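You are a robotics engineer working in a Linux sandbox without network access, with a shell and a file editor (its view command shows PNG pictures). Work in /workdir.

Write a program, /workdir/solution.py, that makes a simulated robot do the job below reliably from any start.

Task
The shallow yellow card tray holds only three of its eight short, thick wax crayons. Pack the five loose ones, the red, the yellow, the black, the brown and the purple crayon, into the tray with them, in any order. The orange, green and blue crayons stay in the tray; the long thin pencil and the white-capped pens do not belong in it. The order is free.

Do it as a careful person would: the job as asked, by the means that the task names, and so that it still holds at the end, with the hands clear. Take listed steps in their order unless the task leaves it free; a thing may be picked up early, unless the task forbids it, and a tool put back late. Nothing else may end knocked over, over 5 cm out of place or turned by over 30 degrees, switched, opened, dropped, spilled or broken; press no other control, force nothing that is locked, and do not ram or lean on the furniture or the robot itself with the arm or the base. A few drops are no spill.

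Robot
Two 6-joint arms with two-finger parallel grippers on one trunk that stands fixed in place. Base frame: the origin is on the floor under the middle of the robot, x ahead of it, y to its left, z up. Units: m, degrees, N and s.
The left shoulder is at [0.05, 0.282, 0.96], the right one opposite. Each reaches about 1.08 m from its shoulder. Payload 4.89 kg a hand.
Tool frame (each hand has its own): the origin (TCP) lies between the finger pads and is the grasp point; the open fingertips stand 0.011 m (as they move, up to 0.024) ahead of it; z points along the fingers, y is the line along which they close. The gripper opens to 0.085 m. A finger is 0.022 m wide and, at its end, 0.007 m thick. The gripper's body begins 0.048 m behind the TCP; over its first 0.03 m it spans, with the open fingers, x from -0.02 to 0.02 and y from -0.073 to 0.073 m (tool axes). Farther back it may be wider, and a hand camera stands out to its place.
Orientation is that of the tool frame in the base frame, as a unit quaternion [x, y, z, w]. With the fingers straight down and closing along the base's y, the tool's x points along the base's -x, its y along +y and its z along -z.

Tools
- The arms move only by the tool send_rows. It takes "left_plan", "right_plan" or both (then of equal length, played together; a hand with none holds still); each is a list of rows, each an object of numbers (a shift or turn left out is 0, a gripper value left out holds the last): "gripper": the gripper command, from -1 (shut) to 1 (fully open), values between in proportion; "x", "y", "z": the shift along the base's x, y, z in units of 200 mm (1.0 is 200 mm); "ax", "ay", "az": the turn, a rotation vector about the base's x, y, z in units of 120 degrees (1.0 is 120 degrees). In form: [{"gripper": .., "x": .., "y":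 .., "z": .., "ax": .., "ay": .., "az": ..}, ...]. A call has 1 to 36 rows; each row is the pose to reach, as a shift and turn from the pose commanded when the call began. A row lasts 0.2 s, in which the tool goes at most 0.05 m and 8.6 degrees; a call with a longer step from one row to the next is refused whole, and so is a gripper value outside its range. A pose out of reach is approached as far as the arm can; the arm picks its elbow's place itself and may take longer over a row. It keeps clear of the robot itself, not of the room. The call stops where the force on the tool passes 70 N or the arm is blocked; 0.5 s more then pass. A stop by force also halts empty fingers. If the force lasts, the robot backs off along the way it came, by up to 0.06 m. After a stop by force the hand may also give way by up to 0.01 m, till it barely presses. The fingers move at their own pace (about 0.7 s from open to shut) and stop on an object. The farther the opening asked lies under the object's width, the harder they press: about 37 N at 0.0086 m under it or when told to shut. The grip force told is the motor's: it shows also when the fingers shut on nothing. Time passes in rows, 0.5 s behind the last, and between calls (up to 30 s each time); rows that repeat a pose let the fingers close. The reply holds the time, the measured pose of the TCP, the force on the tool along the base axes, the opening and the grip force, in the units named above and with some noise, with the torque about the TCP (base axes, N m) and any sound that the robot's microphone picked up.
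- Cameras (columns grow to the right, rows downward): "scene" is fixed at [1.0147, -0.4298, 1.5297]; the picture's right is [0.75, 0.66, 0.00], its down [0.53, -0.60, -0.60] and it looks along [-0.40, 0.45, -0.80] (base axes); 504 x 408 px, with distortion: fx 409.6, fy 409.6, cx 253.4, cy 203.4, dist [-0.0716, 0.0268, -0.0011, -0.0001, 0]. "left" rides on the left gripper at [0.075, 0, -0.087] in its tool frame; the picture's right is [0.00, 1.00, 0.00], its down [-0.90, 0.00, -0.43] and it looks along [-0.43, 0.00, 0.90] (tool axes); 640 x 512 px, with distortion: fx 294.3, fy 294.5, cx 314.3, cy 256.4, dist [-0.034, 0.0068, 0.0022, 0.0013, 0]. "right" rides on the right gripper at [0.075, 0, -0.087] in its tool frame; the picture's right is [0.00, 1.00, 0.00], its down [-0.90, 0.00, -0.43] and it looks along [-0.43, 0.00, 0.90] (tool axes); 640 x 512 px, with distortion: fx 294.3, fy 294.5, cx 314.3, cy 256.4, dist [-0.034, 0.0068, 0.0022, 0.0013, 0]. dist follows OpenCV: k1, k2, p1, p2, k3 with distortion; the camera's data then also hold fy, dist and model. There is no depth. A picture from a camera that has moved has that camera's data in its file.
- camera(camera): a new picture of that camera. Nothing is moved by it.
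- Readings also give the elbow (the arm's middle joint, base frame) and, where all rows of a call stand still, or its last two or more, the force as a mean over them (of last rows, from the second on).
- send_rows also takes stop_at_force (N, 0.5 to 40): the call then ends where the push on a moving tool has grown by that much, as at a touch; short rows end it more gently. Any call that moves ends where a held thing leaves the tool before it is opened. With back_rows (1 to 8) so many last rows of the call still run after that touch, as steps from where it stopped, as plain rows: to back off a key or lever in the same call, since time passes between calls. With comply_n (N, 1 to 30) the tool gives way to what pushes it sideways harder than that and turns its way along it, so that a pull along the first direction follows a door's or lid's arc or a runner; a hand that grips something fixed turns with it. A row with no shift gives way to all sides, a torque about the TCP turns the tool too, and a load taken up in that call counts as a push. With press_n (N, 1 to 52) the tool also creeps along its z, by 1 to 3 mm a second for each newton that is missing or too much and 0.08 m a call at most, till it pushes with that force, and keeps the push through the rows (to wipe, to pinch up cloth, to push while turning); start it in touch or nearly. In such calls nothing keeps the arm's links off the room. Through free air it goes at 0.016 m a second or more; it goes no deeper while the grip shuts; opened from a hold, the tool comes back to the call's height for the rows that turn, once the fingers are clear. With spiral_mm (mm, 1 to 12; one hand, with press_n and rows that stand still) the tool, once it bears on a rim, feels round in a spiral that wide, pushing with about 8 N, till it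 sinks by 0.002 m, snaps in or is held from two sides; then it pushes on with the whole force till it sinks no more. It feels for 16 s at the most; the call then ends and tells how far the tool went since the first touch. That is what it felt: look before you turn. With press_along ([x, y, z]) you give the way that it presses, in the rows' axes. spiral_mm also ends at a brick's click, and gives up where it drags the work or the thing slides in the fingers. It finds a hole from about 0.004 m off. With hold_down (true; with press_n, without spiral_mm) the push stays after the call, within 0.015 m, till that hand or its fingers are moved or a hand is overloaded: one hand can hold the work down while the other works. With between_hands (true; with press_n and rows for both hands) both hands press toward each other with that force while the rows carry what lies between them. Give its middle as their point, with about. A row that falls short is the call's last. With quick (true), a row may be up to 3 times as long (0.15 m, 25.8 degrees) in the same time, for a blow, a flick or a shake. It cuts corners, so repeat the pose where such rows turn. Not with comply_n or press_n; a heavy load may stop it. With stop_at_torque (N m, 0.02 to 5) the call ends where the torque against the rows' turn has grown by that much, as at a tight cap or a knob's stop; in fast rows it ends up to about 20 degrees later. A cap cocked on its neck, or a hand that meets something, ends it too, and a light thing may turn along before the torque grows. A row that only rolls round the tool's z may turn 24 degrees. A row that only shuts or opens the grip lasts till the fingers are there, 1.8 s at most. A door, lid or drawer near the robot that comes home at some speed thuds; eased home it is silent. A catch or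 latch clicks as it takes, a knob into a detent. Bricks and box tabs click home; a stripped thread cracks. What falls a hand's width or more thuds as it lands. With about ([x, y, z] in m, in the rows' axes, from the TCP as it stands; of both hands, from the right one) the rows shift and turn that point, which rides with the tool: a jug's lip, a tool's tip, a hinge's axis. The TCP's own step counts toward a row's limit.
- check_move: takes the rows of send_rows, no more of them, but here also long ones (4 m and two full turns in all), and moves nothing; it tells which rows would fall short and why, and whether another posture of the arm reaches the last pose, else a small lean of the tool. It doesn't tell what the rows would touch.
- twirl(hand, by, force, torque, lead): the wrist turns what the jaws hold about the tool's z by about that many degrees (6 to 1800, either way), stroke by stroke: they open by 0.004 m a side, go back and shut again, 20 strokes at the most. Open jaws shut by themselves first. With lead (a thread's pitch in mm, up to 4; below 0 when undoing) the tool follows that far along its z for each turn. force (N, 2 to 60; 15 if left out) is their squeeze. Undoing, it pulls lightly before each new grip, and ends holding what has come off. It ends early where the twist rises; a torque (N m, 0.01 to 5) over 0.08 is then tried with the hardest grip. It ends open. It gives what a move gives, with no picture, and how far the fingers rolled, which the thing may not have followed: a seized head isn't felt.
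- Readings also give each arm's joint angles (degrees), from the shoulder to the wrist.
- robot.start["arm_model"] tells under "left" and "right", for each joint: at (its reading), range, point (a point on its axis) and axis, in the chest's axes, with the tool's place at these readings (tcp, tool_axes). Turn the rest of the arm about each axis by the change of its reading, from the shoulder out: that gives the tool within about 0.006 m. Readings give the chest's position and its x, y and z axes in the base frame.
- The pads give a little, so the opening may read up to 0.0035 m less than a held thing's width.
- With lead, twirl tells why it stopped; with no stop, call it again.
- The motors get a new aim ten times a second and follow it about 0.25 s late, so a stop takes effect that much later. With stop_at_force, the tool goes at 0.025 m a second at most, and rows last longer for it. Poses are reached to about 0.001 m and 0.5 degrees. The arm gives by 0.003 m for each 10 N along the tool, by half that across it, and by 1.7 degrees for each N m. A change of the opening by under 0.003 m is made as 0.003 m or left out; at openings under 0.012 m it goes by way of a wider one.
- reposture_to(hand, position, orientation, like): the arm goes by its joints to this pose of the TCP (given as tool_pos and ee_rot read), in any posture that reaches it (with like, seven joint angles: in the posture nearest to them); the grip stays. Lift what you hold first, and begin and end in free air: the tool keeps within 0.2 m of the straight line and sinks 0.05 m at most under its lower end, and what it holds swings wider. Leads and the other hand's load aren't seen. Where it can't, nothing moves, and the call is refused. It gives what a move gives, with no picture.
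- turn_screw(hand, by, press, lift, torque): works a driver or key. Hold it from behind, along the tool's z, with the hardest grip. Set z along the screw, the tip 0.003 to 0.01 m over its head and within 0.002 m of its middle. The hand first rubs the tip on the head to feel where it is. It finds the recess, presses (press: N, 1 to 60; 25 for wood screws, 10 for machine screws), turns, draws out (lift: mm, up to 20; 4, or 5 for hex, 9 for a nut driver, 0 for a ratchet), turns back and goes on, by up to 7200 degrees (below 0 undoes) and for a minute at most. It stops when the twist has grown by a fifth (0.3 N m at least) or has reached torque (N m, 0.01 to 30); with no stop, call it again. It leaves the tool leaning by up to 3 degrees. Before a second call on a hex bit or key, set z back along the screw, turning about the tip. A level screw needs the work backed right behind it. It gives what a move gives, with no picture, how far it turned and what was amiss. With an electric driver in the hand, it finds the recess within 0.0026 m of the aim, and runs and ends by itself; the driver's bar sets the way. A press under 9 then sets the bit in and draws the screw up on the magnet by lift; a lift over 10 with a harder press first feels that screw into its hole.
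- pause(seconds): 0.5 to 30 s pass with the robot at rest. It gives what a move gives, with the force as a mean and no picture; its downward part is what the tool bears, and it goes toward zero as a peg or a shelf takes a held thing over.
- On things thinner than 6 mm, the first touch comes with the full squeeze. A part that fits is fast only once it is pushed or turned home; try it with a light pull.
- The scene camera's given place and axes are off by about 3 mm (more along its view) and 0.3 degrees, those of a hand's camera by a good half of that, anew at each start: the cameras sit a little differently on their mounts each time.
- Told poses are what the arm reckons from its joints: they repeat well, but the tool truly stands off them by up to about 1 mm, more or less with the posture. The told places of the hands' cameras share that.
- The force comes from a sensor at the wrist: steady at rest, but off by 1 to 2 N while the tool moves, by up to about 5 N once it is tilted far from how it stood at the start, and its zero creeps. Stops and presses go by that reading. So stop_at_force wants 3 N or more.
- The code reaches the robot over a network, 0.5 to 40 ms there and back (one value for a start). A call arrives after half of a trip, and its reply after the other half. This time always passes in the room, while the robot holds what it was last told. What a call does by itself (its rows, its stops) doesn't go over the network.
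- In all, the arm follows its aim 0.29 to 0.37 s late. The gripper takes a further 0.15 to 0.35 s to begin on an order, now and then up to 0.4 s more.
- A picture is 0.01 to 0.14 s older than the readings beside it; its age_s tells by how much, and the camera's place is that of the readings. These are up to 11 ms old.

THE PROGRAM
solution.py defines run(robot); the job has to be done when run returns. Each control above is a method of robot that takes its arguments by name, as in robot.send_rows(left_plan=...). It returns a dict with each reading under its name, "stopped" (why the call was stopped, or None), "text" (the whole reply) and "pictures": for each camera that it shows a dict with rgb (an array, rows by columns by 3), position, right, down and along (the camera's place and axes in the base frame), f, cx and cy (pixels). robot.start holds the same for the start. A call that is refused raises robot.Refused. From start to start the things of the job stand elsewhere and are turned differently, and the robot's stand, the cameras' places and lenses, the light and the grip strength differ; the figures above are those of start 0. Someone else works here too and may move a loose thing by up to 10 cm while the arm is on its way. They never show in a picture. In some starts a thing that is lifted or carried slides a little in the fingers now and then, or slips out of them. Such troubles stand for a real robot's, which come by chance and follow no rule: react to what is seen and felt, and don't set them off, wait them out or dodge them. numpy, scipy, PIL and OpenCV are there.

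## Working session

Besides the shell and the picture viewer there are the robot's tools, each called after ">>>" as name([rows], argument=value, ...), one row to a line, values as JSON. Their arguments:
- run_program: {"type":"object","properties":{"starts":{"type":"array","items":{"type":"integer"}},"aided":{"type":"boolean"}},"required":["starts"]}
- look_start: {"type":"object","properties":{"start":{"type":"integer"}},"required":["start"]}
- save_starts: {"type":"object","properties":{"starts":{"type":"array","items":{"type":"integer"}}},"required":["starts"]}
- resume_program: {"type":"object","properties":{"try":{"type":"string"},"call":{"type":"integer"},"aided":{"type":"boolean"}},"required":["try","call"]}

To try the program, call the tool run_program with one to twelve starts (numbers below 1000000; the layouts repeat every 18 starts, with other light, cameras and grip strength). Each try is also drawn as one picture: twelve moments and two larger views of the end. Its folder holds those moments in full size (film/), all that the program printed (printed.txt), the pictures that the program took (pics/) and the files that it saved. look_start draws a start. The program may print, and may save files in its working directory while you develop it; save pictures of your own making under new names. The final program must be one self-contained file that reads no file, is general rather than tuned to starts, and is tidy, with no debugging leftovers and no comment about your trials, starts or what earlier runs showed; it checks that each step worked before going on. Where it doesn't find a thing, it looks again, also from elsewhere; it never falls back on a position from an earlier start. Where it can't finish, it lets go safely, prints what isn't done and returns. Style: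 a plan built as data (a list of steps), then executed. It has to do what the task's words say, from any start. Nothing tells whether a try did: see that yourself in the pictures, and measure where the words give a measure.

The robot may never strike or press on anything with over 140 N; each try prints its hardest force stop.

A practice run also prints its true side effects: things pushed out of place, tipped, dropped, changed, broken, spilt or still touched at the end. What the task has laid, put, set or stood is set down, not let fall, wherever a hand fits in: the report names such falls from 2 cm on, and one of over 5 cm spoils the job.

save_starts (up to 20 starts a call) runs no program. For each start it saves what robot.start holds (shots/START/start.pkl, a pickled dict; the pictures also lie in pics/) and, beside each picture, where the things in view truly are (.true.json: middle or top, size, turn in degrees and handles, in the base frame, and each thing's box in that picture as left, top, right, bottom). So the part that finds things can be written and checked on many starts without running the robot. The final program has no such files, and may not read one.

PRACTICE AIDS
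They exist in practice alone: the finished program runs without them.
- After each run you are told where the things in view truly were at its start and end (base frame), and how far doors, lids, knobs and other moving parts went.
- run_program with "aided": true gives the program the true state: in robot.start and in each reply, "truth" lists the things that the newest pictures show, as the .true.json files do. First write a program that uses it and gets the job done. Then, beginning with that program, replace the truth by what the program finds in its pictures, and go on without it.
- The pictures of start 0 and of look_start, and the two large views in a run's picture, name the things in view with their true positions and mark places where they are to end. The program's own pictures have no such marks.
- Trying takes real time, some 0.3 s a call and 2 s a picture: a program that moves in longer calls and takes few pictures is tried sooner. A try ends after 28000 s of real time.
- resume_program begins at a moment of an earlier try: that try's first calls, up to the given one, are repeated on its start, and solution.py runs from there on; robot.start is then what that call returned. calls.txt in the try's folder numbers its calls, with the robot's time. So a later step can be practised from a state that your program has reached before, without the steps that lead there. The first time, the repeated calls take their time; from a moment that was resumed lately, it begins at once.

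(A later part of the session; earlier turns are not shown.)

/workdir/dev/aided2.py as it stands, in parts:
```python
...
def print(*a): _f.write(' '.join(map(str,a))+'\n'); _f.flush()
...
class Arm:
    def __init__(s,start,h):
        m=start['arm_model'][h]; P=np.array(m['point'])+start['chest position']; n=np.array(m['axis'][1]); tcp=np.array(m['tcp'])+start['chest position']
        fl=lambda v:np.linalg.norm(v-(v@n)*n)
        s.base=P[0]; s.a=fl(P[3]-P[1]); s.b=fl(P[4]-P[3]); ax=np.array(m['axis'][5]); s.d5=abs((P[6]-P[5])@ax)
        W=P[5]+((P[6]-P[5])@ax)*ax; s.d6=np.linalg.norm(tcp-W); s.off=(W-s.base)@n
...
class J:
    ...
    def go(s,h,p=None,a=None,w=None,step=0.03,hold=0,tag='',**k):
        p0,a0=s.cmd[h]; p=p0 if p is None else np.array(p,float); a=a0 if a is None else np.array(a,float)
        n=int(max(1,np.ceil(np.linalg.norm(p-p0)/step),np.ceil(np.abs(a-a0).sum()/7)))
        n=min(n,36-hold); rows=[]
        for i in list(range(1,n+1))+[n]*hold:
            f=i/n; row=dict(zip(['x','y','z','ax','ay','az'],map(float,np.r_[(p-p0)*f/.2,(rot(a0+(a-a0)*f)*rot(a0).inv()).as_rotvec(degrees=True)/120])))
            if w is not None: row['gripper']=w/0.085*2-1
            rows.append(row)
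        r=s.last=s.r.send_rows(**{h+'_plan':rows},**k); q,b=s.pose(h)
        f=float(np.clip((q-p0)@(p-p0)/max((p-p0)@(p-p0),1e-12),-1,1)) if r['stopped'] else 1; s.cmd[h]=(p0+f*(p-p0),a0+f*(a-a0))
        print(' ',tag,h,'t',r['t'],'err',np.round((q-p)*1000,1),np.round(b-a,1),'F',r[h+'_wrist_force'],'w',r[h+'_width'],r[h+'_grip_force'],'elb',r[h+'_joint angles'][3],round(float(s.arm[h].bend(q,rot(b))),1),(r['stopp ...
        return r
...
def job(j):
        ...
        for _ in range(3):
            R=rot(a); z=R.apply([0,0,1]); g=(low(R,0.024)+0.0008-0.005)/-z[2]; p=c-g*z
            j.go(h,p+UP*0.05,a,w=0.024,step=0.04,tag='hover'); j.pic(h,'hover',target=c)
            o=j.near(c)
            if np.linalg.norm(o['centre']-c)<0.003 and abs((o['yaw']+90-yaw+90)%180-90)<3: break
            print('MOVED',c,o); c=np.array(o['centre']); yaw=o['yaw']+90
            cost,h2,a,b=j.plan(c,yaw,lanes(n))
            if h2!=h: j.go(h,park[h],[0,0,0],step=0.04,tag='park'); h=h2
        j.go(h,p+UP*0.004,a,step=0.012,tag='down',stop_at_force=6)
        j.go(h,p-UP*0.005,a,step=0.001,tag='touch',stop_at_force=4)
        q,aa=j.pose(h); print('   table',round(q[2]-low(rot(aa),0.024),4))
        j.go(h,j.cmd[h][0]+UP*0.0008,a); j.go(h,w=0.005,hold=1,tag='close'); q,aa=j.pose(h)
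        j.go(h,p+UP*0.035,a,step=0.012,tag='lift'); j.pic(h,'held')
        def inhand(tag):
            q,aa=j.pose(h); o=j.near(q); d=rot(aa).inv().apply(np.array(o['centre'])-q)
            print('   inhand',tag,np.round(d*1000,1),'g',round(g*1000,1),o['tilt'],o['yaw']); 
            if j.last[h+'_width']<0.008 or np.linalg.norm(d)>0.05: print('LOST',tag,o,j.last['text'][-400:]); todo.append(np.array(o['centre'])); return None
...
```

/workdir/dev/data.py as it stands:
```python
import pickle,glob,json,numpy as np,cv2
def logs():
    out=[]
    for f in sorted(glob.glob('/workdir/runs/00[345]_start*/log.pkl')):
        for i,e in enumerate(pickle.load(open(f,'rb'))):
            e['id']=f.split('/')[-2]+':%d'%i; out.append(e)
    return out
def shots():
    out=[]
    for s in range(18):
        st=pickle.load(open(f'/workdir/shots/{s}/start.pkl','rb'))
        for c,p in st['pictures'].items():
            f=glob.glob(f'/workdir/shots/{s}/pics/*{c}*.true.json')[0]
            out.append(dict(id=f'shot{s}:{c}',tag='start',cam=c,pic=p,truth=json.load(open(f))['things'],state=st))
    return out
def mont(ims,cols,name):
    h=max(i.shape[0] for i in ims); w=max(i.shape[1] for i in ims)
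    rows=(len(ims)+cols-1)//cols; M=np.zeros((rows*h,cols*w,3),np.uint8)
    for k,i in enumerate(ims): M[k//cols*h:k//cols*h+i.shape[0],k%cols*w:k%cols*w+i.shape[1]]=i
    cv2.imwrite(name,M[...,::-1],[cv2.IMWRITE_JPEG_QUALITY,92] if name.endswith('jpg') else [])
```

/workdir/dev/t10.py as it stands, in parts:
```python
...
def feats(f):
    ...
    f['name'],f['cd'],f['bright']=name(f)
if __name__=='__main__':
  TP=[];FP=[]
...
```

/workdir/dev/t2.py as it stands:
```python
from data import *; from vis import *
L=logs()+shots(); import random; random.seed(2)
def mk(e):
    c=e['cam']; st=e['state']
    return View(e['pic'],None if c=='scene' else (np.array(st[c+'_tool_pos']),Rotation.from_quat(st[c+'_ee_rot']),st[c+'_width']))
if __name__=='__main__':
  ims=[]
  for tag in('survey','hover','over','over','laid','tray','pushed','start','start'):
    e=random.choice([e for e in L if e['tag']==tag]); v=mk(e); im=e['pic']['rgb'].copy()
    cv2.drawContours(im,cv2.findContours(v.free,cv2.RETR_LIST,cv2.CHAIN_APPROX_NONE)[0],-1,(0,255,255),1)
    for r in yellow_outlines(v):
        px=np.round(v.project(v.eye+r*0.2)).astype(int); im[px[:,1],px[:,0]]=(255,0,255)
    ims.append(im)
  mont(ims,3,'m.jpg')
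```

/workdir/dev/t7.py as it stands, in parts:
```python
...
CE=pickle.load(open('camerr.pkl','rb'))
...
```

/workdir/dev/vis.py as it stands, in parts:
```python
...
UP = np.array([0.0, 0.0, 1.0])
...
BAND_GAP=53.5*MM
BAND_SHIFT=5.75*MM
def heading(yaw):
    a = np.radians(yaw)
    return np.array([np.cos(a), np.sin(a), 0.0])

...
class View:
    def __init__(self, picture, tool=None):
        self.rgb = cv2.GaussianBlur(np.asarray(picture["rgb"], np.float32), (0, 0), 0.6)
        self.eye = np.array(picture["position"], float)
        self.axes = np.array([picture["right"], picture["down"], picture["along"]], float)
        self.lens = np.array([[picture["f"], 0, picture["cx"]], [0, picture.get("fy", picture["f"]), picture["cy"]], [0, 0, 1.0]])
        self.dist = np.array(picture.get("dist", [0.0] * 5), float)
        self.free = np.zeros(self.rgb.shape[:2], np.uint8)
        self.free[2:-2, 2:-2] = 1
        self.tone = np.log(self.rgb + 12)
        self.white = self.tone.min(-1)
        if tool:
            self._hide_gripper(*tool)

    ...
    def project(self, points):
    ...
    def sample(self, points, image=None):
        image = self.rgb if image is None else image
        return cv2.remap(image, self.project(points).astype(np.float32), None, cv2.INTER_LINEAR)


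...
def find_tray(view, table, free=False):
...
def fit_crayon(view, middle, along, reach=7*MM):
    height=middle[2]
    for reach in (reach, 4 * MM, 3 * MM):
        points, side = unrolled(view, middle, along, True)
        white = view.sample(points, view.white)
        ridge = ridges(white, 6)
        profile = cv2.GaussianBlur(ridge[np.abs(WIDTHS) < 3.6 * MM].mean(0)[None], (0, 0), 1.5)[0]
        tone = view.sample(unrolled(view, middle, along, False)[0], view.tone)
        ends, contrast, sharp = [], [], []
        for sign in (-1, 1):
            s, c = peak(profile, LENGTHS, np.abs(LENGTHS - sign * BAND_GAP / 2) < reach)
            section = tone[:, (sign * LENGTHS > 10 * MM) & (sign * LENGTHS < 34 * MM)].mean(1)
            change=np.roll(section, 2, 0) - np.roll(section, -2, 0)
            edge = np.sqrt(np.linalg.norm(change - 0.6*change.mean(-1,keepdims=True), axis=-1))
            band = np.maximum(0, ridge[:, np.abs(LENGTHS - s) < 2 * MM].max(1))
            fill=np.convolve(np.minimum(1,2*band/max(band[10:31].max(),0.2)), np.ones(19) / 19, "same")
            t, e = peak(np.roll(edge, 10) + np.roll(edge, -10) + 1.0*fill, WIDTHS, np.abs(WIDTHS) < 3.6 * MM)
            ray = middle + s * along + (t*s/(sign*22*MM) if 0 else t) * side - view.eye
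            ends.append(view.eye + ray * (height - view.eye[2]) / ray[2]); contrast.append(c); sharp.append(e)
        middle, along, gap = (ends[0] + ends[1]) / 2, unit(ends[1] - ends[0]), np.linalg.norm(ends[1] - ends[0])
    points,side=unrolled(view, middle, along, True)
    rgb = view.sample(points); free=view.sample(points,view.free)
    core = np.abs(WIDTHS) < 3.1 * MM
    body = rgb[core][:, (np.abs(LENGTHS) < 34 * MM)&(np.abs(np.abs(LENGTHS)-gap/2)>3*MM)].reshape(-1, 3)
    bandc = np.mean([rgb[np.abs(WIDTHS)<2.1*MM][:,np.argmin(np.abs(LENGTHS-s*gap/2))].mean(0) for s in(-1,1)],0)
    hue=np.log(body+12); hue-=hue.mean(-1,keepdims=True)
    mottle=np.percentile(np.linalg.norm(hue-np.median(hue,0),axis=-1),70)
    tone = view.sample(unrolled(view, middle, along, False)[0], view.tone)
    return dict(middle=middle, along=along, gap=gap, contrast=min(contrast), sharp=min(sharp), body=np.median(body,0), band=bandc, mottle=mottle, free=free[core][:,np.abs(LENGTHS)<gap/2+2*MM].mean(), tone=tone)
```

```bash
cd /workdir/dev; cat > t11.py <<'E'
from t7 import *
R,TP,FP=pickle.load(open('det2.pkl','rb'))
np.set_printoptions(suppress=True,precision=3,linewidth=160)
def Q(f):
    return (np.clip(f['contrast'],0,.6)*min(f['side'],.6)*min(f['sidemin']+0.02,.4))**(1/3)*np.exp(-(f['mottle']/0.45)**2-(f['cd']/0.35)**2-((f['gap']-0.0537)/0.006)**2)*(f['free']>0.9)*(0.7+0.3*np.clip(f['cone']/0.3,0,1))
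G=[];B=[];M=[]
for n,out,vis,_ in R:
    best={}
    for f in sorted(out,key=lambda f:-Q(f)):
        f['q']=Q(f)
        if f['name'] in best: continue
        if any(np.linalg.norm(f['middle']-g['middle'])<0.02 and abs((f['middle']-g['middle'])@np.cross(UP,g['along']))<0.007 for g in best.values()): continue
        best[f['name']]=f
    for f in best.values(): (B if f['truth'] is None else G).append(f)
    got={f['truth']:f for f in best.values()}
    M+=[(L[n]['id'],L[n]['tag'],k,got[k]['q'] if k in got else 0,got[k]['name'] if k in got else '') for k in vis]
for tag in('start','survey','hover','tray'):
    print(tag,'true',np.percentile([m[3] for m in M if m[1]==tag],[0,1,2,5,10,50]),'false',np.percentile([f['q'] for f in B if f['tag']==tag],[50,90,95,99,100]))
print([(m[0],m[1],m[4],round(float(m[3]),2)) for m in M if m[3]<0.22 and m[1] in('survey','tray')])
for f in sorted(B,key=lambda f:-f['q'])[:28]: print(f['id'],f['tag'],f['name'],*[f'{k} {f[k]:.3f}' for k in('q','contrast','side','sidemin','mottle','cd','gap','cone')],mk(L[f['n']]).project(f['middle']).round())
E
time python t11.py
```

```text
start true [0.    0.    0.    0.    0.    0.195] false [0.027 0.081 0.096 0.291 0.401]
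survey true [0.22  0.253 0.263 0.301 0.324 0.44 ] false [0.065 0.104 0.121 0.251 0.256]
hover true [0.    0.    0.    0.    0.004 0.434] false [0.035 0.115 0.159 0.351 0.383]
tray true [0.181 0.234 0.297 0.328 0.363 0.48 ] false [0.069 0.11  0.13  0.243 0.356]
[('003_start5:0', 'survey', 'brown', 0.22), ('003_start6:6', 'tray', 'orange', 0.18), ('003_start6:26', 'tray', 'yellow', 0.21), ('004_start3:19', 'tray', 'yellow', 0.19), ('004_start3:25', 'tray', 'yellow', 0.19), ('004_start3:31', 'tray', 'yellow', 0.2), ('004_start6:7', 'tray', 'orange', 0.21)]
shot1:right start blue q 0.401 contrast 0.363 side 0.957 sidemin 0.538 mottle 0.127 cd 0.049 gap 0.054 cone 0.777 [568. 314.]
005_start10:8 hover green q 0.383 contrast 0.485 side 1.267 sidemin 0.827 mottle 0.190 cd 0.055 gap 0.055 cone 0.934 [533. 330.]
003_start6:2 hover brown q 0.358 contrast 0.245 side 0.858 sidemin 0.611 mottle 0.056 cd 0.073 gap 0.053 cone 0.825 [427. 229.]
004_start6:13 tray brown q 0.356 contrast 0.789 side 0.541 sidemin 0.369 mottle 0.056 cd 0.076 gap 0.054 cone 0.055 [ 29. 283.]
004_start6:2 hover brown q 0.355 contrast 0.223 side 0.874 sidemin 0.659 mottle 0.055 cd 0.071 gap 0.053 cone 0.838 [426. 231.]
003_start17:2 hover green q 0.320 contrast 0.316 side 1.189 sidemin 0.731 mottle 0.184 cd 0.038 gap 0.056 cone 0.373 [485. 296.]
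004_start9:14 hover green q 0.318 contrast 0.751 side 2.077 sidemin 1.564 mottle 0.139 cd 0.029 gap 0.055 cone -0.287 [502. 342.]
004_start9:2 hover black q 0.267 contrast 0.901 side 0.712 sidemin 0.257 mottle 0.058 cd 0.123 gap 0.052 cone -0.017 [536. 267.]
004_start7:0 survey black q 0.256 contrast 0.449 side 1.766 sidemin 0.345 mottle 0.075 cd 0.110 gap 0.056 cone -0.084 [  7. 215.]
005_start24:8 hover orange q 0.251 contrast 0.222 side 0.862 sidemin 0.774 mottle 0.178 cd 0.105 gap 0.055 cone 0.197 [438. 304.]
003_start7:0 survey black q 0.243 contrast 0.425 side 1.743 sidemin 0.323 mottle 0.075 cd 0.112 gap 0.056 cone -0.065 [  7. 215.]
shot1:right start green q 0.239 contrast 0.250 side 1.714 sidemin 1.290 mottle 0.127 cd 0.084 gap 0.054 cone -0.217 [559. 323.]
003_start5:17 hover red q 0.221 contrast 0.389 side 1.143 sidemin 0.688 mottle 0.231 cd 0.076 gap 0.052 cone -0.192 [574. 127.]
003_start6:2 hover black q 0.221 contrast 0.211 side 0.912 sidemin 0.523 mottle 0.055 cd 0.136 gap 0.050 cone 0.813 [547. 230.]
005_start16:14 hover red q 0.216 contrast 0.178 side 1.403 sidemin 0.644 mottle 0.144 cd 0.046 gap 0.053 cone -0.191 [583. 185.]
003_start5:17 hover orange q 0.172 contrast 0.347 side 0.340 sidemin 0.224 mottle 0.152 cd 0.064 gap 0.050 cone 0.193 [533.  73.]
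005_start13:20 hover brown q 0.153 contrast 0.207 side 0.597 sidemin 0.025 mottle 0.116 cd 0.033 gap 0.052 cone 0.583 [16. 77.]
004_start9:20 hover brown q 0.152 contrast 0.586 side 0.375 sidemin 0.234 mottle 0.255 cd 0.171 gap 0.054 cone -0.078 [ 55. 267.]
005_start2:26 hover purple q 0.141 contrast 0.040 side 0.706 sidemin 0.508 mottle 0.218 cd 0.046 gap 0.051 cone 0.839 [584. 351.]
005_start15:2 hover brown q 0.138 contrast 0.296 side 0.952 sidemin 0.025 mottle 0.080 cd 0.095 gap 0.051 cone 0.443 [14. 65.]
004_start9:25 tray orange q 0.136 contrast 0.216 side 0.337 sidemin 0.108 mottle 0.175 cd 0.139 gap 0.056 cone 0.266 [293. 328.]
004_start9:31 tray orange q 0.133 contrast 0.443 side 0.297 sidemin 0.044 mottle 0.157 cd 0.094 gap 0.053 cone 0.113 [287. 225.]
005_start1:25 tray black q 0.128 contrast 0.068 side 0.968 sidemin 0.048 mottle 0.024 cd 0.018 gap 0.052 cone 0.408 [ 7. 60.]
004_start14:20 hover orange q 0.127 contrast 0.432 side 1.587 sidemin 0.179 mottle 0.383 cd 0.105 gap 0.051 cone 0.564 [621.  75.]
005_start12:8 hover brown q 0.126 contrast 0.328 side 0.233 sidemin 0.121 mottle 0.327 cd 0.061 gap 0.053 cone 0.717 [98. 78.]
005_start1:14 hover purple q 0.124 contrast 0.320 side 0.393 sidemin 0.123 mottle 0.288 cd 0.117 gap 0.057 cone 0.881 [ 64. 345.]
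003_start7:22 hover brown q 0.124 contrast 0.320 side 0.215 sidemin 0.044 mottle 0.224 cd 0.047 gap 0.054 cone 0.362 [ 43. 316.]
005_start24:26 hover orange q 0.122 contrast 0.024 side 0.520 sidemin 0.348 mottle 0.027 cd 0.147 gap 0.052 cone 0.541 [ 79. 292.]
real	0m2.771s
user	0m2.059s
sys	0m0.682s
```

```bash
cd /workdir/dev; sed -i 's/None, cv2.INTER_LINEAR)/None, cv2.INTER_LINEAR, borderMode=cv2.BORDER_REPLICATE)/; s/return dict(middle=middle,/return dict(ends=ends,cs=contrast,middle=middle,/' vis.py
cat > t12.py <<'E'
from t7 import *
from t10 import feats
np.set_printoptions(suppress=True,precision=2,linewidth=170)
DOWN=Rotation.from_quat([0,1,0,0]); A=[]; ims=[]
for n,e in enumerate(L):
    if e['tag']!='over': continue
    h=e['cam']; st=e['state']; q=np.array(st[h+'_tool_pos']); R=Rotation.from_quat(st[h+'_ee_rot']); yaw,roll,pitch=(R*DOWN.inv()).as_euler('ZXY',degrees=True)*[1,1,-1]
    o=min([o for o in e['truth'] if o['name']=='wax crayon'],key=lambda o:np.linalg.norm(o['centre']-q)); T=[o for o in e['truth'] if o['name']=='crayon tray inside'][0]
    # nominal: where it lay when gripped
    hv=L[n-2]; s0=L[n-1]['state']; q0=np.array(s0[h+'_tool_pos']); R0=Rotation.from_quat(s0[h+'_ee_rot']); M=R0.as_matrix()
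    low=-M[2,2]*0.0242+abs(M[2,0])*0.011+abs(M[2,1])*(0.012+0.007); g=(low+0.0008-0.005)/-M[2,2]
    nom=q+R.apply([0,0,g]); d=heading(yaw); v=mk(e)
    tipdir=np.sign(heading(np.degrees(np.arctan2(*(-R0.apply([1,0,0]))[1::-1])))[0])  # +1: tip toward the camera
    f=fit_crayon(v,nom-tipdir*-1*BAND_SHIFT*d,d); feats(f)
    t=find_tray(v,0.76); tc=np.r_[t[2][:2],0]
    true=(np.array(o['centre'])-T['top'])@d
    near=f['ends'][0]; cn=near+d*(BAND_GAP/2-tipdir*BAND_SHIFT)
    mid=f['middle']-tipdir*BAND_SHIFT*d
    sc=v.eye+(f['middle']-v.eye)*0.0537/f['gap']-tipdir*BAND_SHIFT*d
    k=(e['id'].split(':')[0],h)
    A.append([pitch,roll,(o['centre'][2]-nom[2])*1e3,o['tilt'],f['gap']*1e3,*(((x-tc)@d-true)*1e3 for x in(cn,mid,sc,nom)),(near-nom)@np.cross(UP,d)*1e3,*f['cs'],f['tip'],CE[k][2],((near-tc)-(np.array(o['centre'])-T['top']))@np.cross(UP,d)*1e3,t[0]])
    if np.abs(A[-1][5])>1.6 or min(f['cs'])<0.15: print(e['id'],f['name'],np.array(A[-1]))
A=np.array(A); print('pitch roll dz tilt gap | near mid scaled nominal | lat c1 c2 tip camz uerr cover'); print(A.mean(0)); print(A.std(0)); print(A.min(0)); print(A.max(0))
for j in(5,6,7): 
    X=np.c_[np.ones(len(A)),A[:,[0,2,13]],A[:,4]-53.7]; b=np.linalg.lstsq(X,A[:,j],rcond=None)[0]; print(j,b,(A[:,j]-X@b).std())
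E
time python t12.py
```

```text
003_start17:14 red [ 9.76 -0.25  0.46 89.   53.73  1.62  1.74  1.68  1.44  1.61  0.94  0.74 -0.58  2.86  1.28  0.78]
003_start17:24 black [ 9.85 -0.04  2.23 90.   56.08  4.49  5.78  1.48  3.06  1.89  1.03  0.76 -0.53  2.86  1.78  0.74]
003_start6:9 black [10.21 -0.21  2.85 90.   57.13  2.88  4.69 -1.53 -0.2   1.56  0.8   0.49 -0.75  2.18  0.31  0.76]
003_start6:14 brown [25.26  0.12 -0.08 89.   54.37  2.64  3.07  1.55  1.3   0.4   0.63  0.21 -0.1   2.18  0.41  0.89]
003_start6:19 red [ 9.65  0.5   2.39 90.   56.11  4.05  5.35  0.95  1.06  0.99  0.77  0.45 -0.11  2.18  1.27  0.78]
003_start6:24 yellow [ 9.75 -0.34  2.48 90.   56.46  3.01  4.48 -0.52  0.43  1.06  0.8   0.37 -0.    2.18  0.13  0.74]
003_start7:9 brown [10.1   2.69  3.07 90.   55.88  3.48  4.67  0.58 -1.01  0.18  0.94  0.72 -0.51  0.98 -0.3   0.76]
004_start6:10 black [ 9.95 -0.05  2.83 90.   57.02  3.35  5.11 -0.9   0.53  1.42  0.8   0.5  -0.8   2.26 -0.55  0.76]
004_start6:16 brown [25.04 -0.15 -0.67 90.   55.04  1.67  2.44 -0.58 -0.2   1.21  0.64  0.21 -0.03  2.26 -0.75  0.86]
004_start6:22 yellow [ 9.73 -0.2   2.17 90.   56.49  3.57  5.06 -0.04 -0.29  1.33  0.76  0.36  0.2   2.26  1.84  0.78]
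004_start7:10 brown [ 9.84  0.21  2.55 89.   55.67  3.15  4.23  0.54 -1.7   0.18  0.98  0.73 -0.55  0.98  0.02  0.75]
005_start10:4 purple [15.18  0.04  3.05 89.   53.03  3.15  2.91  4.25  3.9   0.99  0.83  0.39 -0.73  0.33  0.87  0.88]
005_start10:10 brown [10.05  0.19  3.17 90.   54.47  2.19  2.67  1.19 -3.69  1.32  0.9   0.64 -0.32 -1.58  0.57  0.75]
005_start16:22 brown [ 0.02 -0.11 -0.84 90.   55.53  1.7   2.72  0.02  2.76  0.12  0.89  0.79 -0.38  4.11 -1.58  0.76]
005_start16:28 purple [ 0.02 -0.11 -0.3  90.   55.41  1.79  2.74  0.22  2.61  0.32  0.85  0.75 -0.8   4.11 -1.79  0.76]
005_start24:10 black [ 9.71  0.03  3.06 90.   55.25  3.17  4.04  1.25  2.46  2.01  0.9   0.78 -0.92 -0.19 -1.08  0.76]
005_start35:4 brown [14.87 -0.14  0.04 90.   54.12  0.03  0.26 -0.57 -0.63  2.05  0.81  0.08 -0.5  -0.44  0.45  0.85]
005_start35:16 red [ 9.89 -0.34  1.66 89.   54.68  2.66  3.25  1.43  0.94  2.    0.8   0.61 -0.47  1.31  0.48  0.76]
005_start35:22 yellow [ 9.98 -0.09  1.51 89.   53.72  2.2   2.31  2.27  0.73  1.2   0.92  0.58 -0.09  1.31  0.79  0.78]
005_start4:4 purple [ 0.14 12.   -0.72 90.   55.83  1.99  3.15 -0.16 -1.81  2.02  0.87  0.73 -0.74  3.57 -2.04  0.57]
005_start4:28 brown [14.98 -0.29  4.92 87.   50.01 -5.94 -7.69 -0.3  -1.21 -1.12  0.03  0.02  0.77  0.97 -0.34  0.78]
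pitch roll dz tilt gap | near mid scaled nominal | lat c1 c2 tip camz uerr cover
[ 4.35 -0.21  0.26 89.91 53.85  0.67  0.84  0.58  0.77  0.98  0.94  0.68 -0.76  0.61  0.16  0.75]
[7.18 2.15 1.15 0.37 1.18 1.3  1.81 0.84 1.67 1.03 0.17 0.18 0.38 1.73 0.78 0.05]
[-0.35 -9.22 -1.52 87.   50.01 -5.94 -7.69 -1.53 -3.69 -1.38  0.03  0.02 -1.84 -3.66 -2.04  0.57]
[25.26 12.    4.92 90.   57.13  4.49  5.78  4.25  4.36  3.96  1.35  1.07  0.77  4.11  2.21  0.89]
5 [ 0.55  0.01  0.15 -0.16  1.  ] 0.7473971271803223
6 [ 0.65  0.01  0.15 -0.16  1.5 ] 0.7486850491398307
7 [ 0.58  0.01  0.18 -0.03 -0.36] 0.686782919849488
real	0m10.978s
user	0m9.301s
sys	0m1.702s
```

```bash
cd /workdir/dev; cat > sol.py <<'E'
"""Pack the five loose crayons into the card tray, beside the three that lie in it.

Each crayon is taken by its middle and laid crosswise on the tray's floor, a finger's width from
the row. The side edges of the pads then nudge it up to the row, which makes room for the next.
Lengths are in metres, angles in degrees.
"""

from collections import Counter
from dataclasses import dataclass

import cv2
import numpy as np
from scipy.optimize import least_squares
from scipy.spatial.transform import Rotation

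MM = 0.001
UP = np.array([0.0, 0.0, 1.0])

LOOSE = ("red", "yellow", "black", "brown", "purple")
STAYING = ("orange", "green", "blue")
# The wrappers' hues, as (log R - log G, mean of log R and log G - log B).
HUES = {"red": (1.05, 0.52), "yellow": (0.09, 1.35), "black": (-0.03, 0.0), "brown": (0.31, 0.44),
        "purple": (0.33, -0.52), "orange": (0.43, 1.2), "green": (-0.93, 0.28), "blue": (-0.15, -0.66)}

RADIUS = 5 * MM
HALF_LENGTH = 43 * MM
BAND_GAP = 53.7 * MM    # between a crayon's two white bands
BAND_SHIFT = 6.3 * MM   # from midway between the bands toward the tip lies the crayon's centre
ROW_PITCH = 11.5 * MM   # from crayon to crayon in a closed row

TRAY_OUTER = np.array([67.5, 50.2]) * MM   # half length, half width
TRAY_INNER = np.array([63.0, 46.0]) * MM
TRAY_RIM = 17 * MM
TRAY_FLOOR = 2 * MM

PAD_HALF = 11 * MM      # half a finger's width
PAD_THICK = 7 * MM
FINGER_ROOM = 18 * MM   # from a held crayon's axis to whatever lies beside the finger
OPEN, STRADDLE, RELEASE, GRIP = 85 * MM, 24 * MM, 14 * MM, 5 * MM
TOUCH_FORCE = 4.0
HOVER = 50 * MM
CARRY = 30 * MM
TRIES = 5               # for each crayon
OUT_OF_REACH = 1000.0   # cost of a posture that the arm cannot take


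class Trouble(Exception):
    """A step did not work out; the job is looked over and planned again."""


# ---------------------------------------------------------------- geometry

def heading(yaw):
    return np.array([np.cos(np.radians(yaw)), np.sin(np.radians(yaw)), 0.0])


def unit(vector):
    return vector / np.linalg.norm(vector)


def wrap(angle, period=360):
    return (angle + period / 2) % period - period / 2


def level_distance(a, b):
    return np.linalg.norm((a - b)[:2])


FINGERS_DOWN = Rotation.from_quat([0, 1, 0, 0])


def orient(angles):
    """Tool orientation for (yaw, roll, pitch); with a positive pitch the fingers lean toward the yaw."""
    return Rotation.from_euler("ZXY", np.multiply(angles, [1, 1, -1]), degrees=True) * FINGERS_DOWN


def finger_reach(width):
    """How far the fingertips stand ahead of the TCP."""
    return np.interp(width / MM, [10, 25, 40, 60, 85], [24.2, 24.0, 22.6, 19.0, 11.0]) * MM


def finger_depth(angles, width):
    """How far the fingers' lowest corner lies under the TCP."""
    return np.abs(orient(angles).as_matrix()[2]) @ [PAD_HALF, width / 2 + PAD_THICK, finger_reach(width)]


def tcp_over(point, angles, width):
    """The TCP at which the fingers' ends are centred over the point, their lowest corner at its height."""
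    ahead = orient(angles).apply([0, 0, 1])
    depth = finger_depth(angles, width)
    return point + UP * depth - ahead * [1, 1, 0] * (depth - 4 * MM) / -ahead[2]


@dataclass
class Crayon:
    colour: str
    bands: np.ndarray      # the two white bands' places on the axis
    contrast: np.ndarray   # how clearly each of them shows
    tip: float             # evidence that the tip lies beyond the second band, not the first
    quality: float

    @property
    def along(self):
        return unit(self.bands[1] - self.bands[0])

    @property
    def yaw(self):
        return np.degrees(np.arctan2(self.along[1], self.along[0]))

    @property
    def gap(self):
        return np.linalg.norm(self.bands[1] - self.bands[0])

    @property
    def pointing(self):
        return self.along * np.copysign(1, self.tip)

    @property
    def centre(self):
        return self.bands.mean(0) + BAND_SHIFT * self.pointing

    @property
    def axis(self):
        return self.centre + np.linspace(-HALF_LENGTH, HALF_LENGTH, 30)[:, None] * self.along


@dataclass
class Tray:
    """The tray's place on the table; u runs along it from the filled end, v across it."""
    centre: np.ndarray
    yaw: float
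    cover: float = 0.0     # the share of its outline that was seen

    def local(self, points):
        return (points - self.centre) @ np.array([heading(self.yaw), heading(self.yaw + 90)]).T

    def floor_at(self, u):
        return self.centre + u * heading(self.yaw) + TRAY_FLOOR * UP

    def beyond(self, points, half_size):
        """How far points lie outside a rectangle about the tray's centre; negative inside."""
        return (np.abs(self.local(points)) - half_size).max(-1)

    def turned_like(self, other):
        return Tray(self.centre, other.yaw + wrap(self.yaw - other.yaw, 180), self.cover)

    def matches(self, other, distance, angle):
        return level_distance(self.centre, other.centre) < distance and abs(wrap(self.yaw - other.yaw, 180)) < angle


# ---------------------------------------------------------------- seeing

class View:
    """A picture with its camera's model; `free` marks the pixels that the gripper does not hide."""

    def __init__(self, picture):
        self.rgb = cv2.GaussianBlur(np.asarray(picture["rgb"], np.float32), (0, 0), 0.6)
        self.tone = np.log(self.rgb + 12)
        self.eye = np.array(picture["position"], float)
        self.axes = np.array([picture["right"], picture["down"], picture["along"]], float)
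        self.lens = np.array([[picture["f"], 0, picture["cx"]],
                              [0, picture.get("fy", picture["f"]), picture["cy"]], [0, 0, 1.0]])
        self.dist = np.array(picture.get("dist", [0.0] * 5), float)
        self.free = np.zeros(self.rgb.shape[:2], np.uint8)
        self.free[2:-2, 2:-2] = 1

    def hide_gripper(self, tcp, turn, width):
        half, tip = width / 2 / MM, finger_reach(width) / MM
        body = [(-40, -54), (40, -54), (-40, -65), (40, -65)]
        pad = [(half, tip), (half + 7, tip), (half + 12, tip - 7), (half, tip - 38), (half + 15, tip - 38)]
        link = [(half + 2, tip - 42), (half + 28, tip - 42), (half / 3 + 60, -62), (8, -62)]
        hidden = np.zeros_like(self.free)
        for depth, section in ((20, body), (11, pad), (14, link)):
            for side in (-1, 1):
                corners = np.array([(x, side * y, z) for x in (-depth, depth) for y, z in section]) * MM
                pixels = self.project(tcp + turn.apply(corners)).astype(np.int32)
                cv2.fillConvexPoly(hidden, cv2.convexHull(pixels), 1)
        self.free[cv2.dilate(hidden, np.ones((5, 9), np.uint8)) > 0] = 0

    def project(self, points):
        local = (points - self.eye) @ self.axes.T
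        x, y = (np.clip(local[..., i] / np.maximum(local[..., 2], MM), -1.7, 1.7) for i in (0, 1))
        k1, k2, p1, p2, k3 = self.dist
        r = x * x + y * y
        gain = 1 + r * (k1 + r * (k2 + r * k3))
        bent = np.stack([x * gain + 2 * p1 * x * y + p2 * (r + 2 * x * x),
                         y * gain + 2 * p2 * x * y + p1 * (r + 2 * y * y)], -1)
        return bent * self.lens.diagonal()[:2] + self.lens[:2, 2]

    def rays(self, pixels):
        flat = cv2.undistortPoints(np.array(pixels, float).reshape(-1, 1, 2), self.lens, self.dist)[:, 0]
        return np.c_[flat, np.ones(len(flat))] @ self.axes

    def sample(self, image, points):
        pixels = self.project(points).astype(np.float32)
        return cv2.remap(image, pixels, None, cv2.INTER_LINEAR, borderMode=cv2.BORDER_REPLICATE)


def yellow_outlines(view):
    """For each big yellow patch the rays through its outer edge, scaled to a drop of one metre."""
    r, g, b = np.moveaxis(cv2.GaussianBlur(view.rgb, (0, 0), 0.6), -1, 0)
    yellowness = (g - 0.45 * r - 0.55 * b) / (g + 15) * (r > 0.85 * g) * view.free
    strong = yellowness[yellowness > 0.14]
    if strong.size < 500:
        return
    yellow = yellowness > np.clip(np.median(strong) - 0.1, 0.07, 0.14)
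    clear = cv2.erode(view.free, np.ones((5, 5), np.uint8)) > 0
    contours = cv2.findContours(yellow.astype(np.uint8), cv2.RETR_EXTERNAL, cv2.CHAIN_APPROX_NONE)[0]
    for contour in sorted(contours, key=cv2.contourArea, reverse=True)[:3]:
        hull = cv2.convexHull(contour)
        pixels = [p for p in contour[:, 0].tolist() if clear[p[1], p[0]] and cv2.pointPolygonTest(hull, p, True) < 4]
        if len(pixels) > 80:
            rays = view.rays(pixels)
            if rays[:, 2].max() < -0.2:
                yield rays / -rays[:, 2:]


def fit_tray(view, rays, guess, free_height):
    """Fit the silhouette of the slightly flared box to an outline."""
    level = np.linspace(0, 1, 4)[:, None, None]

    def tray_at(pose):
        return Tray(np.array([pose[0], pose[1], pose[3] if free_height else guess.centre[2]]), pose[2])

    def misses(pose):
        tray = tray_at(pose)
        points = view.eye + (view.eye[2] - tray.centre[2] - level * TRAY_RIM) * rays
        return tray.beyond(points, TRAY_OUTER - (1 - level) * MM).min(0)

    drop = view.eye[2] - guess.centre[2]
    grain = max(2 * MM, 2 * drop / view.lens[0, 0])
    pose = [*guess.centre[:2], guess.yaw, guess.centre[2]][:3 + free_height]
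    for scale in (10 * MM, grain):
        pose = least_squares(misses, pose, loss="cauchy", f_scale=scale, max_nfev=25,
                             x_scale=[MM, MM, 1, MM][:len(pose)]).x
    tray = tray_at(pose)
    u, v = (tray.local(view.eye + drop * rays[np.abs(misses(pose)) < grain + MM]) / TRAY_OUTER).T
    tray.cover = len(np.unique(np.degrees(np.arctan2(v, u)) // 5)) / 72
    return tray


def find_tray(view, table=None):
    """The tray in a picture, or None. Without the table's height, the tray's size tells that as well."""
    fits = []
    for rays in yellow_outlines(view):
        middle, size, turn = cv2.minAreaRect(rays[:, :2].astype(np.float32))
        drop = 2 * TRAY_OUTER[0] / max(size) if table is None else view.eye[2] - table
        if drop * min(size) > 40 * MM:
            centre = view.eye + drop * np.array([*middle, -1])
            fits += [fit_tray(view, rays, Tray(centre, yaw), table is None) for yaw in (turn, turn + 90)]
    return max((tray for tray in fits if tray.cover > 0.45), key=lambda tray: tray.cover, default=None)


def shifted(image, along=0, across=0):
    return np.roll(image, (across, along), (0, 1))


def ridges(white, spread):
    """By how much each pixel is whiter than its neighbours along the row."""
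    before, after = shifted(white, spread), shifted(white, -spread)
    return white - 0.75 * np.maximum(before, after) - 0.25 * np.minimum(before, after)


def rod_places(view, height):
    """(middle, direction) of what looks like a thick rod with two white bands at this height, likeliest first."""
    drop = view.eye[2] - height
    centre = view.eye + drop * view.axes[2] / -view.axes[2, 2] * [0.6, 0.6, 1]
    half = int(min(1.2 * drop, 0.36) / MM)
    steps = np.arange(-half, half + 1) * MM
    ground = centre + np.stack(np.meshgrid(steps, steps, [0]), -1)[:, :, 0]
    layers = np.dstack([view.tone, view.free.astype(np.float32)])
    layers = cv2.GaussianBlur(view.sample(layers, ground), (0, 0), 0.6)
    places = []
    for yaw in range(0, 180, 5):
        turned = cv2.warpAffine(layers, cv2.getRotationMatrix2D((half, half), yaw, 1), layers.shape[:2])
        *tones, free = cv2.split(turned)
        band = cv2.blur(np.clip(ridges(np.minimum.reduce(tones), 3), -0.1, 0.6), (1, 7))
        band = np.maximum(cv2.dilate(band, np.ones((1, 3), np.uint8)), 0) + 0.01
        slopes = [np.clip(shifted(tone, 0, 1) - shifted(tone, 0, -1), -0.5, 0.5) for tone in tones]
        edge = np.sqrt(sum(cv2.blur(slope, (61, 1)) ** 2 for slope in slopes))
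        edge = cv2.dilate(edge, np.ones((3, 1), np.uint8)) + 0.01
        score = shifted(band, 27) * shifted(band, -27) * np.sqrt(shifted(edge, 0, 5) * shifted(edge, 0, -5))
        score *= cv2.blur(free, (57, 5)) > 0.9
        along, across = heading(yaw), heading(yaw + 90)
        peaks = np.argwhere((score > 0.001) & (score == cv2.dilate(score, np.ones((5, 11), np.uint8))))
        places += [(score[r, c], centre + steps[c] * along + steps[r] * across, along) for r, c in peaks]
    kept = []
    for _, middle, along in sorted(places, key=lambda place: -place[0])[:600]:
        if all(level_distance(middle, m) > 6 * MM or abs(along @ a) < 0.95 for m, a in kept):
            kept.append((middle, along))
    return kept[:30]


# A crayon's surface is unrolled onto this grid, in millimetres along and across it.
ALONG = np.arange(-55, 55.1, 0.5)
ACROSS = np.arange(-10, 10.1, 0.5)


def unroll(view, middle, along):
    """The grid on the crayon's near surface, the grid flat through its axis, and the direction across."""
    facing = view.eye - middle
    facing = unit(facing - (facing @ along) * along)
    side = np.cross(facing, along)
    flat = middle + (ALONG[None, :, None] * along + ACROSS[:, None, None] * side) * MM
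    bulge = np.sqrt(np.maximum(0, RADIUS ** 2 - (ACROSS * MM) ** 2))
    return flat + bulge[:, None, None] * facing, flat, side


def summit(profile, places, index):
    """The place of a profile's peak, between its samples."""
    a, b, c = profile[index - 1:index + 2]
    return places[index] + 0.5 * np.clip(0.5 * (c - a) / max(2 * b - a - c, 1e-6), -0.5, 0.5)


def fit_bands(view, middle, along, reach):
    """Place both bands of a level crayon that lies within `reach` millimetres of this pose."""
    for reach in (reach, 3, 2):
        surface, flat, side = unroll(view, middle, along)
        ridge = ridges(view.sample(view.tone, surface).min(-1), 6)
        profile = cv2.GaussianBlur(ridge[np.abs(ACROSS) < 3.6].mean(0)[None], (0, 0), 1.5)[0]
        strength = np.sqrt(np.maximum(profile, 0))
        first, second = ALONG[:, None], ALONG[None]
        allowed = (np.abs(first + second) < 2 * reach) & (np.abs(second - first - 55) < 8)
        pair = np.unravel_index(np.argmax((strength[:, None] + strength + 1) * allowed), allowed.shape)
        tone = view.sample(view.tone, flat)
        bands = []
        for index in pair:
            s = summit(profile, ALONG, index)
            section = tone[:, np.abs(ALONG - 0.82 * s) < 12].mean(1)
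            change = shifted(section, 0, 2) - shifted(section, 0, -2)
            edge = np.sqrt(np.linalg.norm(change - 0.6 * change.mean(-1, keepdims=True), axis=-1))
            band = ridge[:, np.abs(ALONG - s) < 2].max(1)
            band = np.clip(2 * band / max(band[np.abs(ACROSS) <= 5].max(), 0.2), 0, 1)
            centred = np.roll(edge, 10) + np.roll(edge, -10) + np.convolve(band, np.ones(19) / 19, "same")
            t = summit(centred, ACROSS, np.argmax(centred * (np.abs(ACROSS) < 3.6) + (np.abs(ACROSS) < 3.6)))
            ray = middle + (s * along + t * side) * MM - view.eye
            bands.append(view.eye + ray * (middle[2] - view.eye[2]) / ray[2])
        middle, along = (bands[0] + bands[1]) / 2, unit(bands[1] - bands[0])
    return np.array(bands), profile[list(pair)]


def name_colour(tone):
    """The nearest crayon colour, however much glare pales it, and how far off it is."""
    r, g, b = tone
    hue, known = np.array([r - g, (r + g) / 2 - b]), np.array(list(HUES.values()))
    depth = np.clip(known @ hue / (known * known).sum(1), 0.55, 1.45)
    off = np.linalg.norm(hue - depth[:, None] * known, axis=1)
    off += 0.1 * np.abs(np.log(depth)) * [colour != "black" for colour in HUES]
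    return list(HUES)[off.argmin()], off.min()


def fit_crayon(view, middle, along, reach=7):
    """Fit a crayon near this pose, and judge its colour, its tip and how much it looks like a crayon."""
    bands, contrast = fit_bands(view, middle, along, reach)
    gap = np.linalg.norm(bands[1] - bands[0])
    surface, flat, _ = unroll(view, bands.mean(0), unit(bands[1] - bands[0]))
    wrapper = np.ix_(np.abs(ACROSS) <= 3, (np.abs(ALONG) < 34) & (np.abs(np.abs(ALONG) - gap / 2 / MM) > 3))
    body = view.sample(view.tone, surface[wrapper]).reshape(-1, 3)
    hue = body - body.mean(1, keepdims=True)
    mottle = np.percentile(np.linalg.norm(hue - np.median(hue, 0), axis=1), 70)
    body = np.median(body, 0)
    colour, off_colour = name_colour(body)
    tone = view.sample(view.tone, flat)

    def patch(s, length, t, width):
        return tone[np.ix_(np.abs(ACROSS - t) <= width / 2, np.abs(ALONG - s) <= length / 2)].mean((0, 1))

    def cone(s, t):
        inner = patch(s, 4, t, 2)
        stands_out = (inner - patch(s, 4, t - 4, 1)) @ (inner - patch(s, 4, t + 4, 1))
        return np.sqrt(max(0, stands_out)) - 0.87 * np.std(inner - body)

    edges = 0.02 + np.array([max(np.linalg.norm(patch(s, 20, side * t - 1, 1) - patch(s, 20, side * t + 1, 1))
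                                 for t in (4, 5, 6)) for s in (-20, 0, 20) for side in (-1, 1)])
    cones = [max(cone(s, t) for t in (-1, 0, 1)) for s in (-43.5, 43.5)]
    quality = np.cbrt(np.clip(contrast.min(), 0, 0.6) * min(np.exp(np.log(edges).mean()), 0.6) * min(edges.min(), 0.4))
    quality *= np.exp(-(mottle / 0.45) ** 2 - (off_colour / 0.35) ** 2 - ((gap - BAND_GAP - MM) / (8 * MM)) ** 2)
    quality *= np.interp(max(cones), [0, 0.3], [0.7, 1]) * (view.sample(view.free, surface[wrapper]).mean() > 0.8)
    return Crayon(colour, bands, contrast, cones[1] - cones[0], quality)


def find_crayons(view, height):
    """The crayons in a picture by colour, taken to lie level with their axes at this height."""
    found = {}
    for crayon in sorted((fit_crayon(view, *place) for place in rod_places(view, height)), key=lambda c: -c.quality):
        taken = any(np.linalg.norm(other.axis - crayon.bands[:, None], axis=-1).min(1).max() < 4 * MM
                    for other in found.values())
        if crayon.quality > 0.15 and not taken:
            found.setdefault(crayon.colour, crayon)
    return found


# ---------------------------------------------------------------- moving

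class Arm:
    """One arm with its gripper and camera. Poses are a TCP and (yaw, roll, pitch)."""

    def __init__(self, robot, side):
        self.robot, self.side, self.reading = robot, side, robot.start
        self.goal = self.pose()
        self.camera_shift = 0.0   # of the camera on its mount, along the tool's y
        self.home = np.array([0.55, 0.4 if side == "left" else -0.4, self.goal[0][2]])
        model = robot.start["arm_model"][side]
        joints = np.array(model["point"]) + robot.start["chest position"]
        hinge, wrist_axis = np.array(model["axis"][1]), np.array(model["axis"][5])
        wrist_step = (joints[6] - joints[5]) @ wrist_axis
        wrist = joints[5] + wrist_step * wrist_axis
        self.shoulder, self.side_step, self.wrist_step = joints[0], (wrist - joints[0]) @ hinge, abs(wrist_step)
        self.links = [np.linalg.norm(np.cross(joints[b] - joints[a], hinge)) for a, b in ((1, 3), (3, 4))]
        self.tool_length = np.linalg.norm(np.add(model["tcp"], robot.start["chest position"]) - wrist)

    def pose(self):
        turn = Rotation.from_quat(self.reading[self.side + "_ee_rot"]) * FINGERS_DOWN.inv()
        return np.array(self.reading[self.side + "_tool_pos"]), turn.as_euler("ZXY", degrees=True) * [1, 1, -1]

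    @property
    def width(self):
        return self.reading[self.side + "_width"]

    @property
    def holding(self):
        return 7.5 * MM < self.width < 12.5 * MM

    @property
    def tip_height(self):
        tcp, angles = self.pose()
        return tcp[2] - finger_depth(angles, self.width)

    def bend(self, tcp, ahead):
        """The elbow's bend with the fingers pointing along `ahead`; zero where the arm is too short."""
        wrist = tcp - self.tool_length * ahead - self.shoulder
        swing = np.arctan2(wrist[..., 1], wrist[..., 0])
        swing = swing - np.arcsin(np.clip(self.side_step / np.hypot(wrist[..., 0], wrist[..., 1]), -1, 1))
        hinge = np.stack([-np.sin(swing), np.cos(swing), 0 * swing], -1)
        outward = np.cross(ahead, hinge)
        outward /= np.linalg.norm(outward, axis=-1, keepdims=True)
        span = ((wrist - self.wrist_step * outward - self.side_step * hinge) ** 2).sum(-1)
        a, b = self.links
        return np.degrees(np.arccos(np.clip((span - a * a - b * b) / (2 * a * b), -1, 1)))

    def posture(self, point, yaw, rolls, pitches):
        """(cost, angles) of the most upright way to work at a point with the tool along this yaw or against it."""
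        angles = np.array([(wrap(yaw + flip), r, p) for flip in (0, 180) for r in rolls for p in pitches], float)
        ahead = orient(angles).apply([0, 0, 1])
        bend = np.minimum(*(self.bend(point + UP * rise - 24 * MM * ahead, ahead) for rise in (0, HOVER)))
        turn, roll, pitch = np.abs(angles).T
        cost = 1.5 * roll + 0.5 * pitch + 0.7 * np.maximum(0, 30 - bend) + np.interp(turn, [0, 90, 135], [0, 1, 6])
        cost += OUT_OF_REACH * ((bend < 17) | (turn > 135))
        return cost.min(), angles[cost.argmin()]

    def move(self, tcp=None, angles=None, width=None, step=30 * MM, feel=False):
        """Go straight to a pose. With `feel` a touch ends the move; tell whether it did."""
        start, start_angles = self.goal
        tcp = start if tcp is None else tcp
        angles = start_angles if angles is None else np.asarray(angles, float)
        count = int(np.ceil(max(1, np.linalg.norm(tcp - start) / step, np.abs(angles - start_angles).sum() / 7)))
        if count > 36:
            halfway = (start + tcp) / 2, (start_angles + angles) / 2
            return self.move(*halfway, width, step, feel) or self.move(tcp, angles, width, step, feel)
        rows = []
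        for share in np.arange(1, count + 1) / count:
            turn = orient(start_angles + share * (angles - start_angles)) * orient(start_angles).inv()
            values = np.r_[share * (tcp - start) / 0.2, turn.as_rotvec(degrees=True) / 120]
            rows.append(dict(zip(("x", "y", "z", "ax", "ay", "az"), values.tolist())))
        if width is not None:
            rows[0]["gripper"] = float(2 * width / OPEN - 1)
        guard = {"stop_at_force": TOUCH_FORCE} if feel else {}
        self.reading = self.robot.send_rows(**{self.side + "_plan": rows}, **guard)
        stopped = self.reading["stopped"]
        on_goal = np.linalg.norm(self.pose()[0] - tcp) < 2.5 * MM and np.abs(self.pose()[1] - angles).max() < 2
        self.goal = (tcp, angles) if on_goal and not stopped else self.pose()
        if stopped and not feel:
            raise Trouble(f"the {self.side} arm {stopped}")
        return bool(stopped)

    def shift(self, offset, **how):
        return self.move(self.goal[0] + offset, **how)

    def set_width(self, width):
        for _ in range(3):
            self.move(width=width)
            if abs(self.width - width) < 2 * MM or (width == GRIP and self.reading[self.side + "_grip_force"] > 10):
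                return

    def feel_down(self, height):
        """Lower the fingertips till something is touched, lift off again, and tell how far over `height` that was."""
        for above, step in ((25 * MM, 12 * MM), (6 * MM, 2.5 * MM), (-6 * MM, MM)):
            way = self.tip_height - height - above
            if way > MM and self.shift(-UP * way, step=step, feel=True):
                touch = self.tip_height - height
                self.shift(UP * 0.8 * MM)
                return touch
        raise Trouble(f"the {self.side} hand felt nothing under it")

    def let_go(self):
        self.set_width(RELEASE)
        self.shift(-orient(self.goal[1]).apply([0, 0, 22 * MM]), step=6 * MM)

    def look(self):
        view = View(self.robot.camera(camera=self.side)["pictures"][self.side])
        tcp, angles = self.pose()
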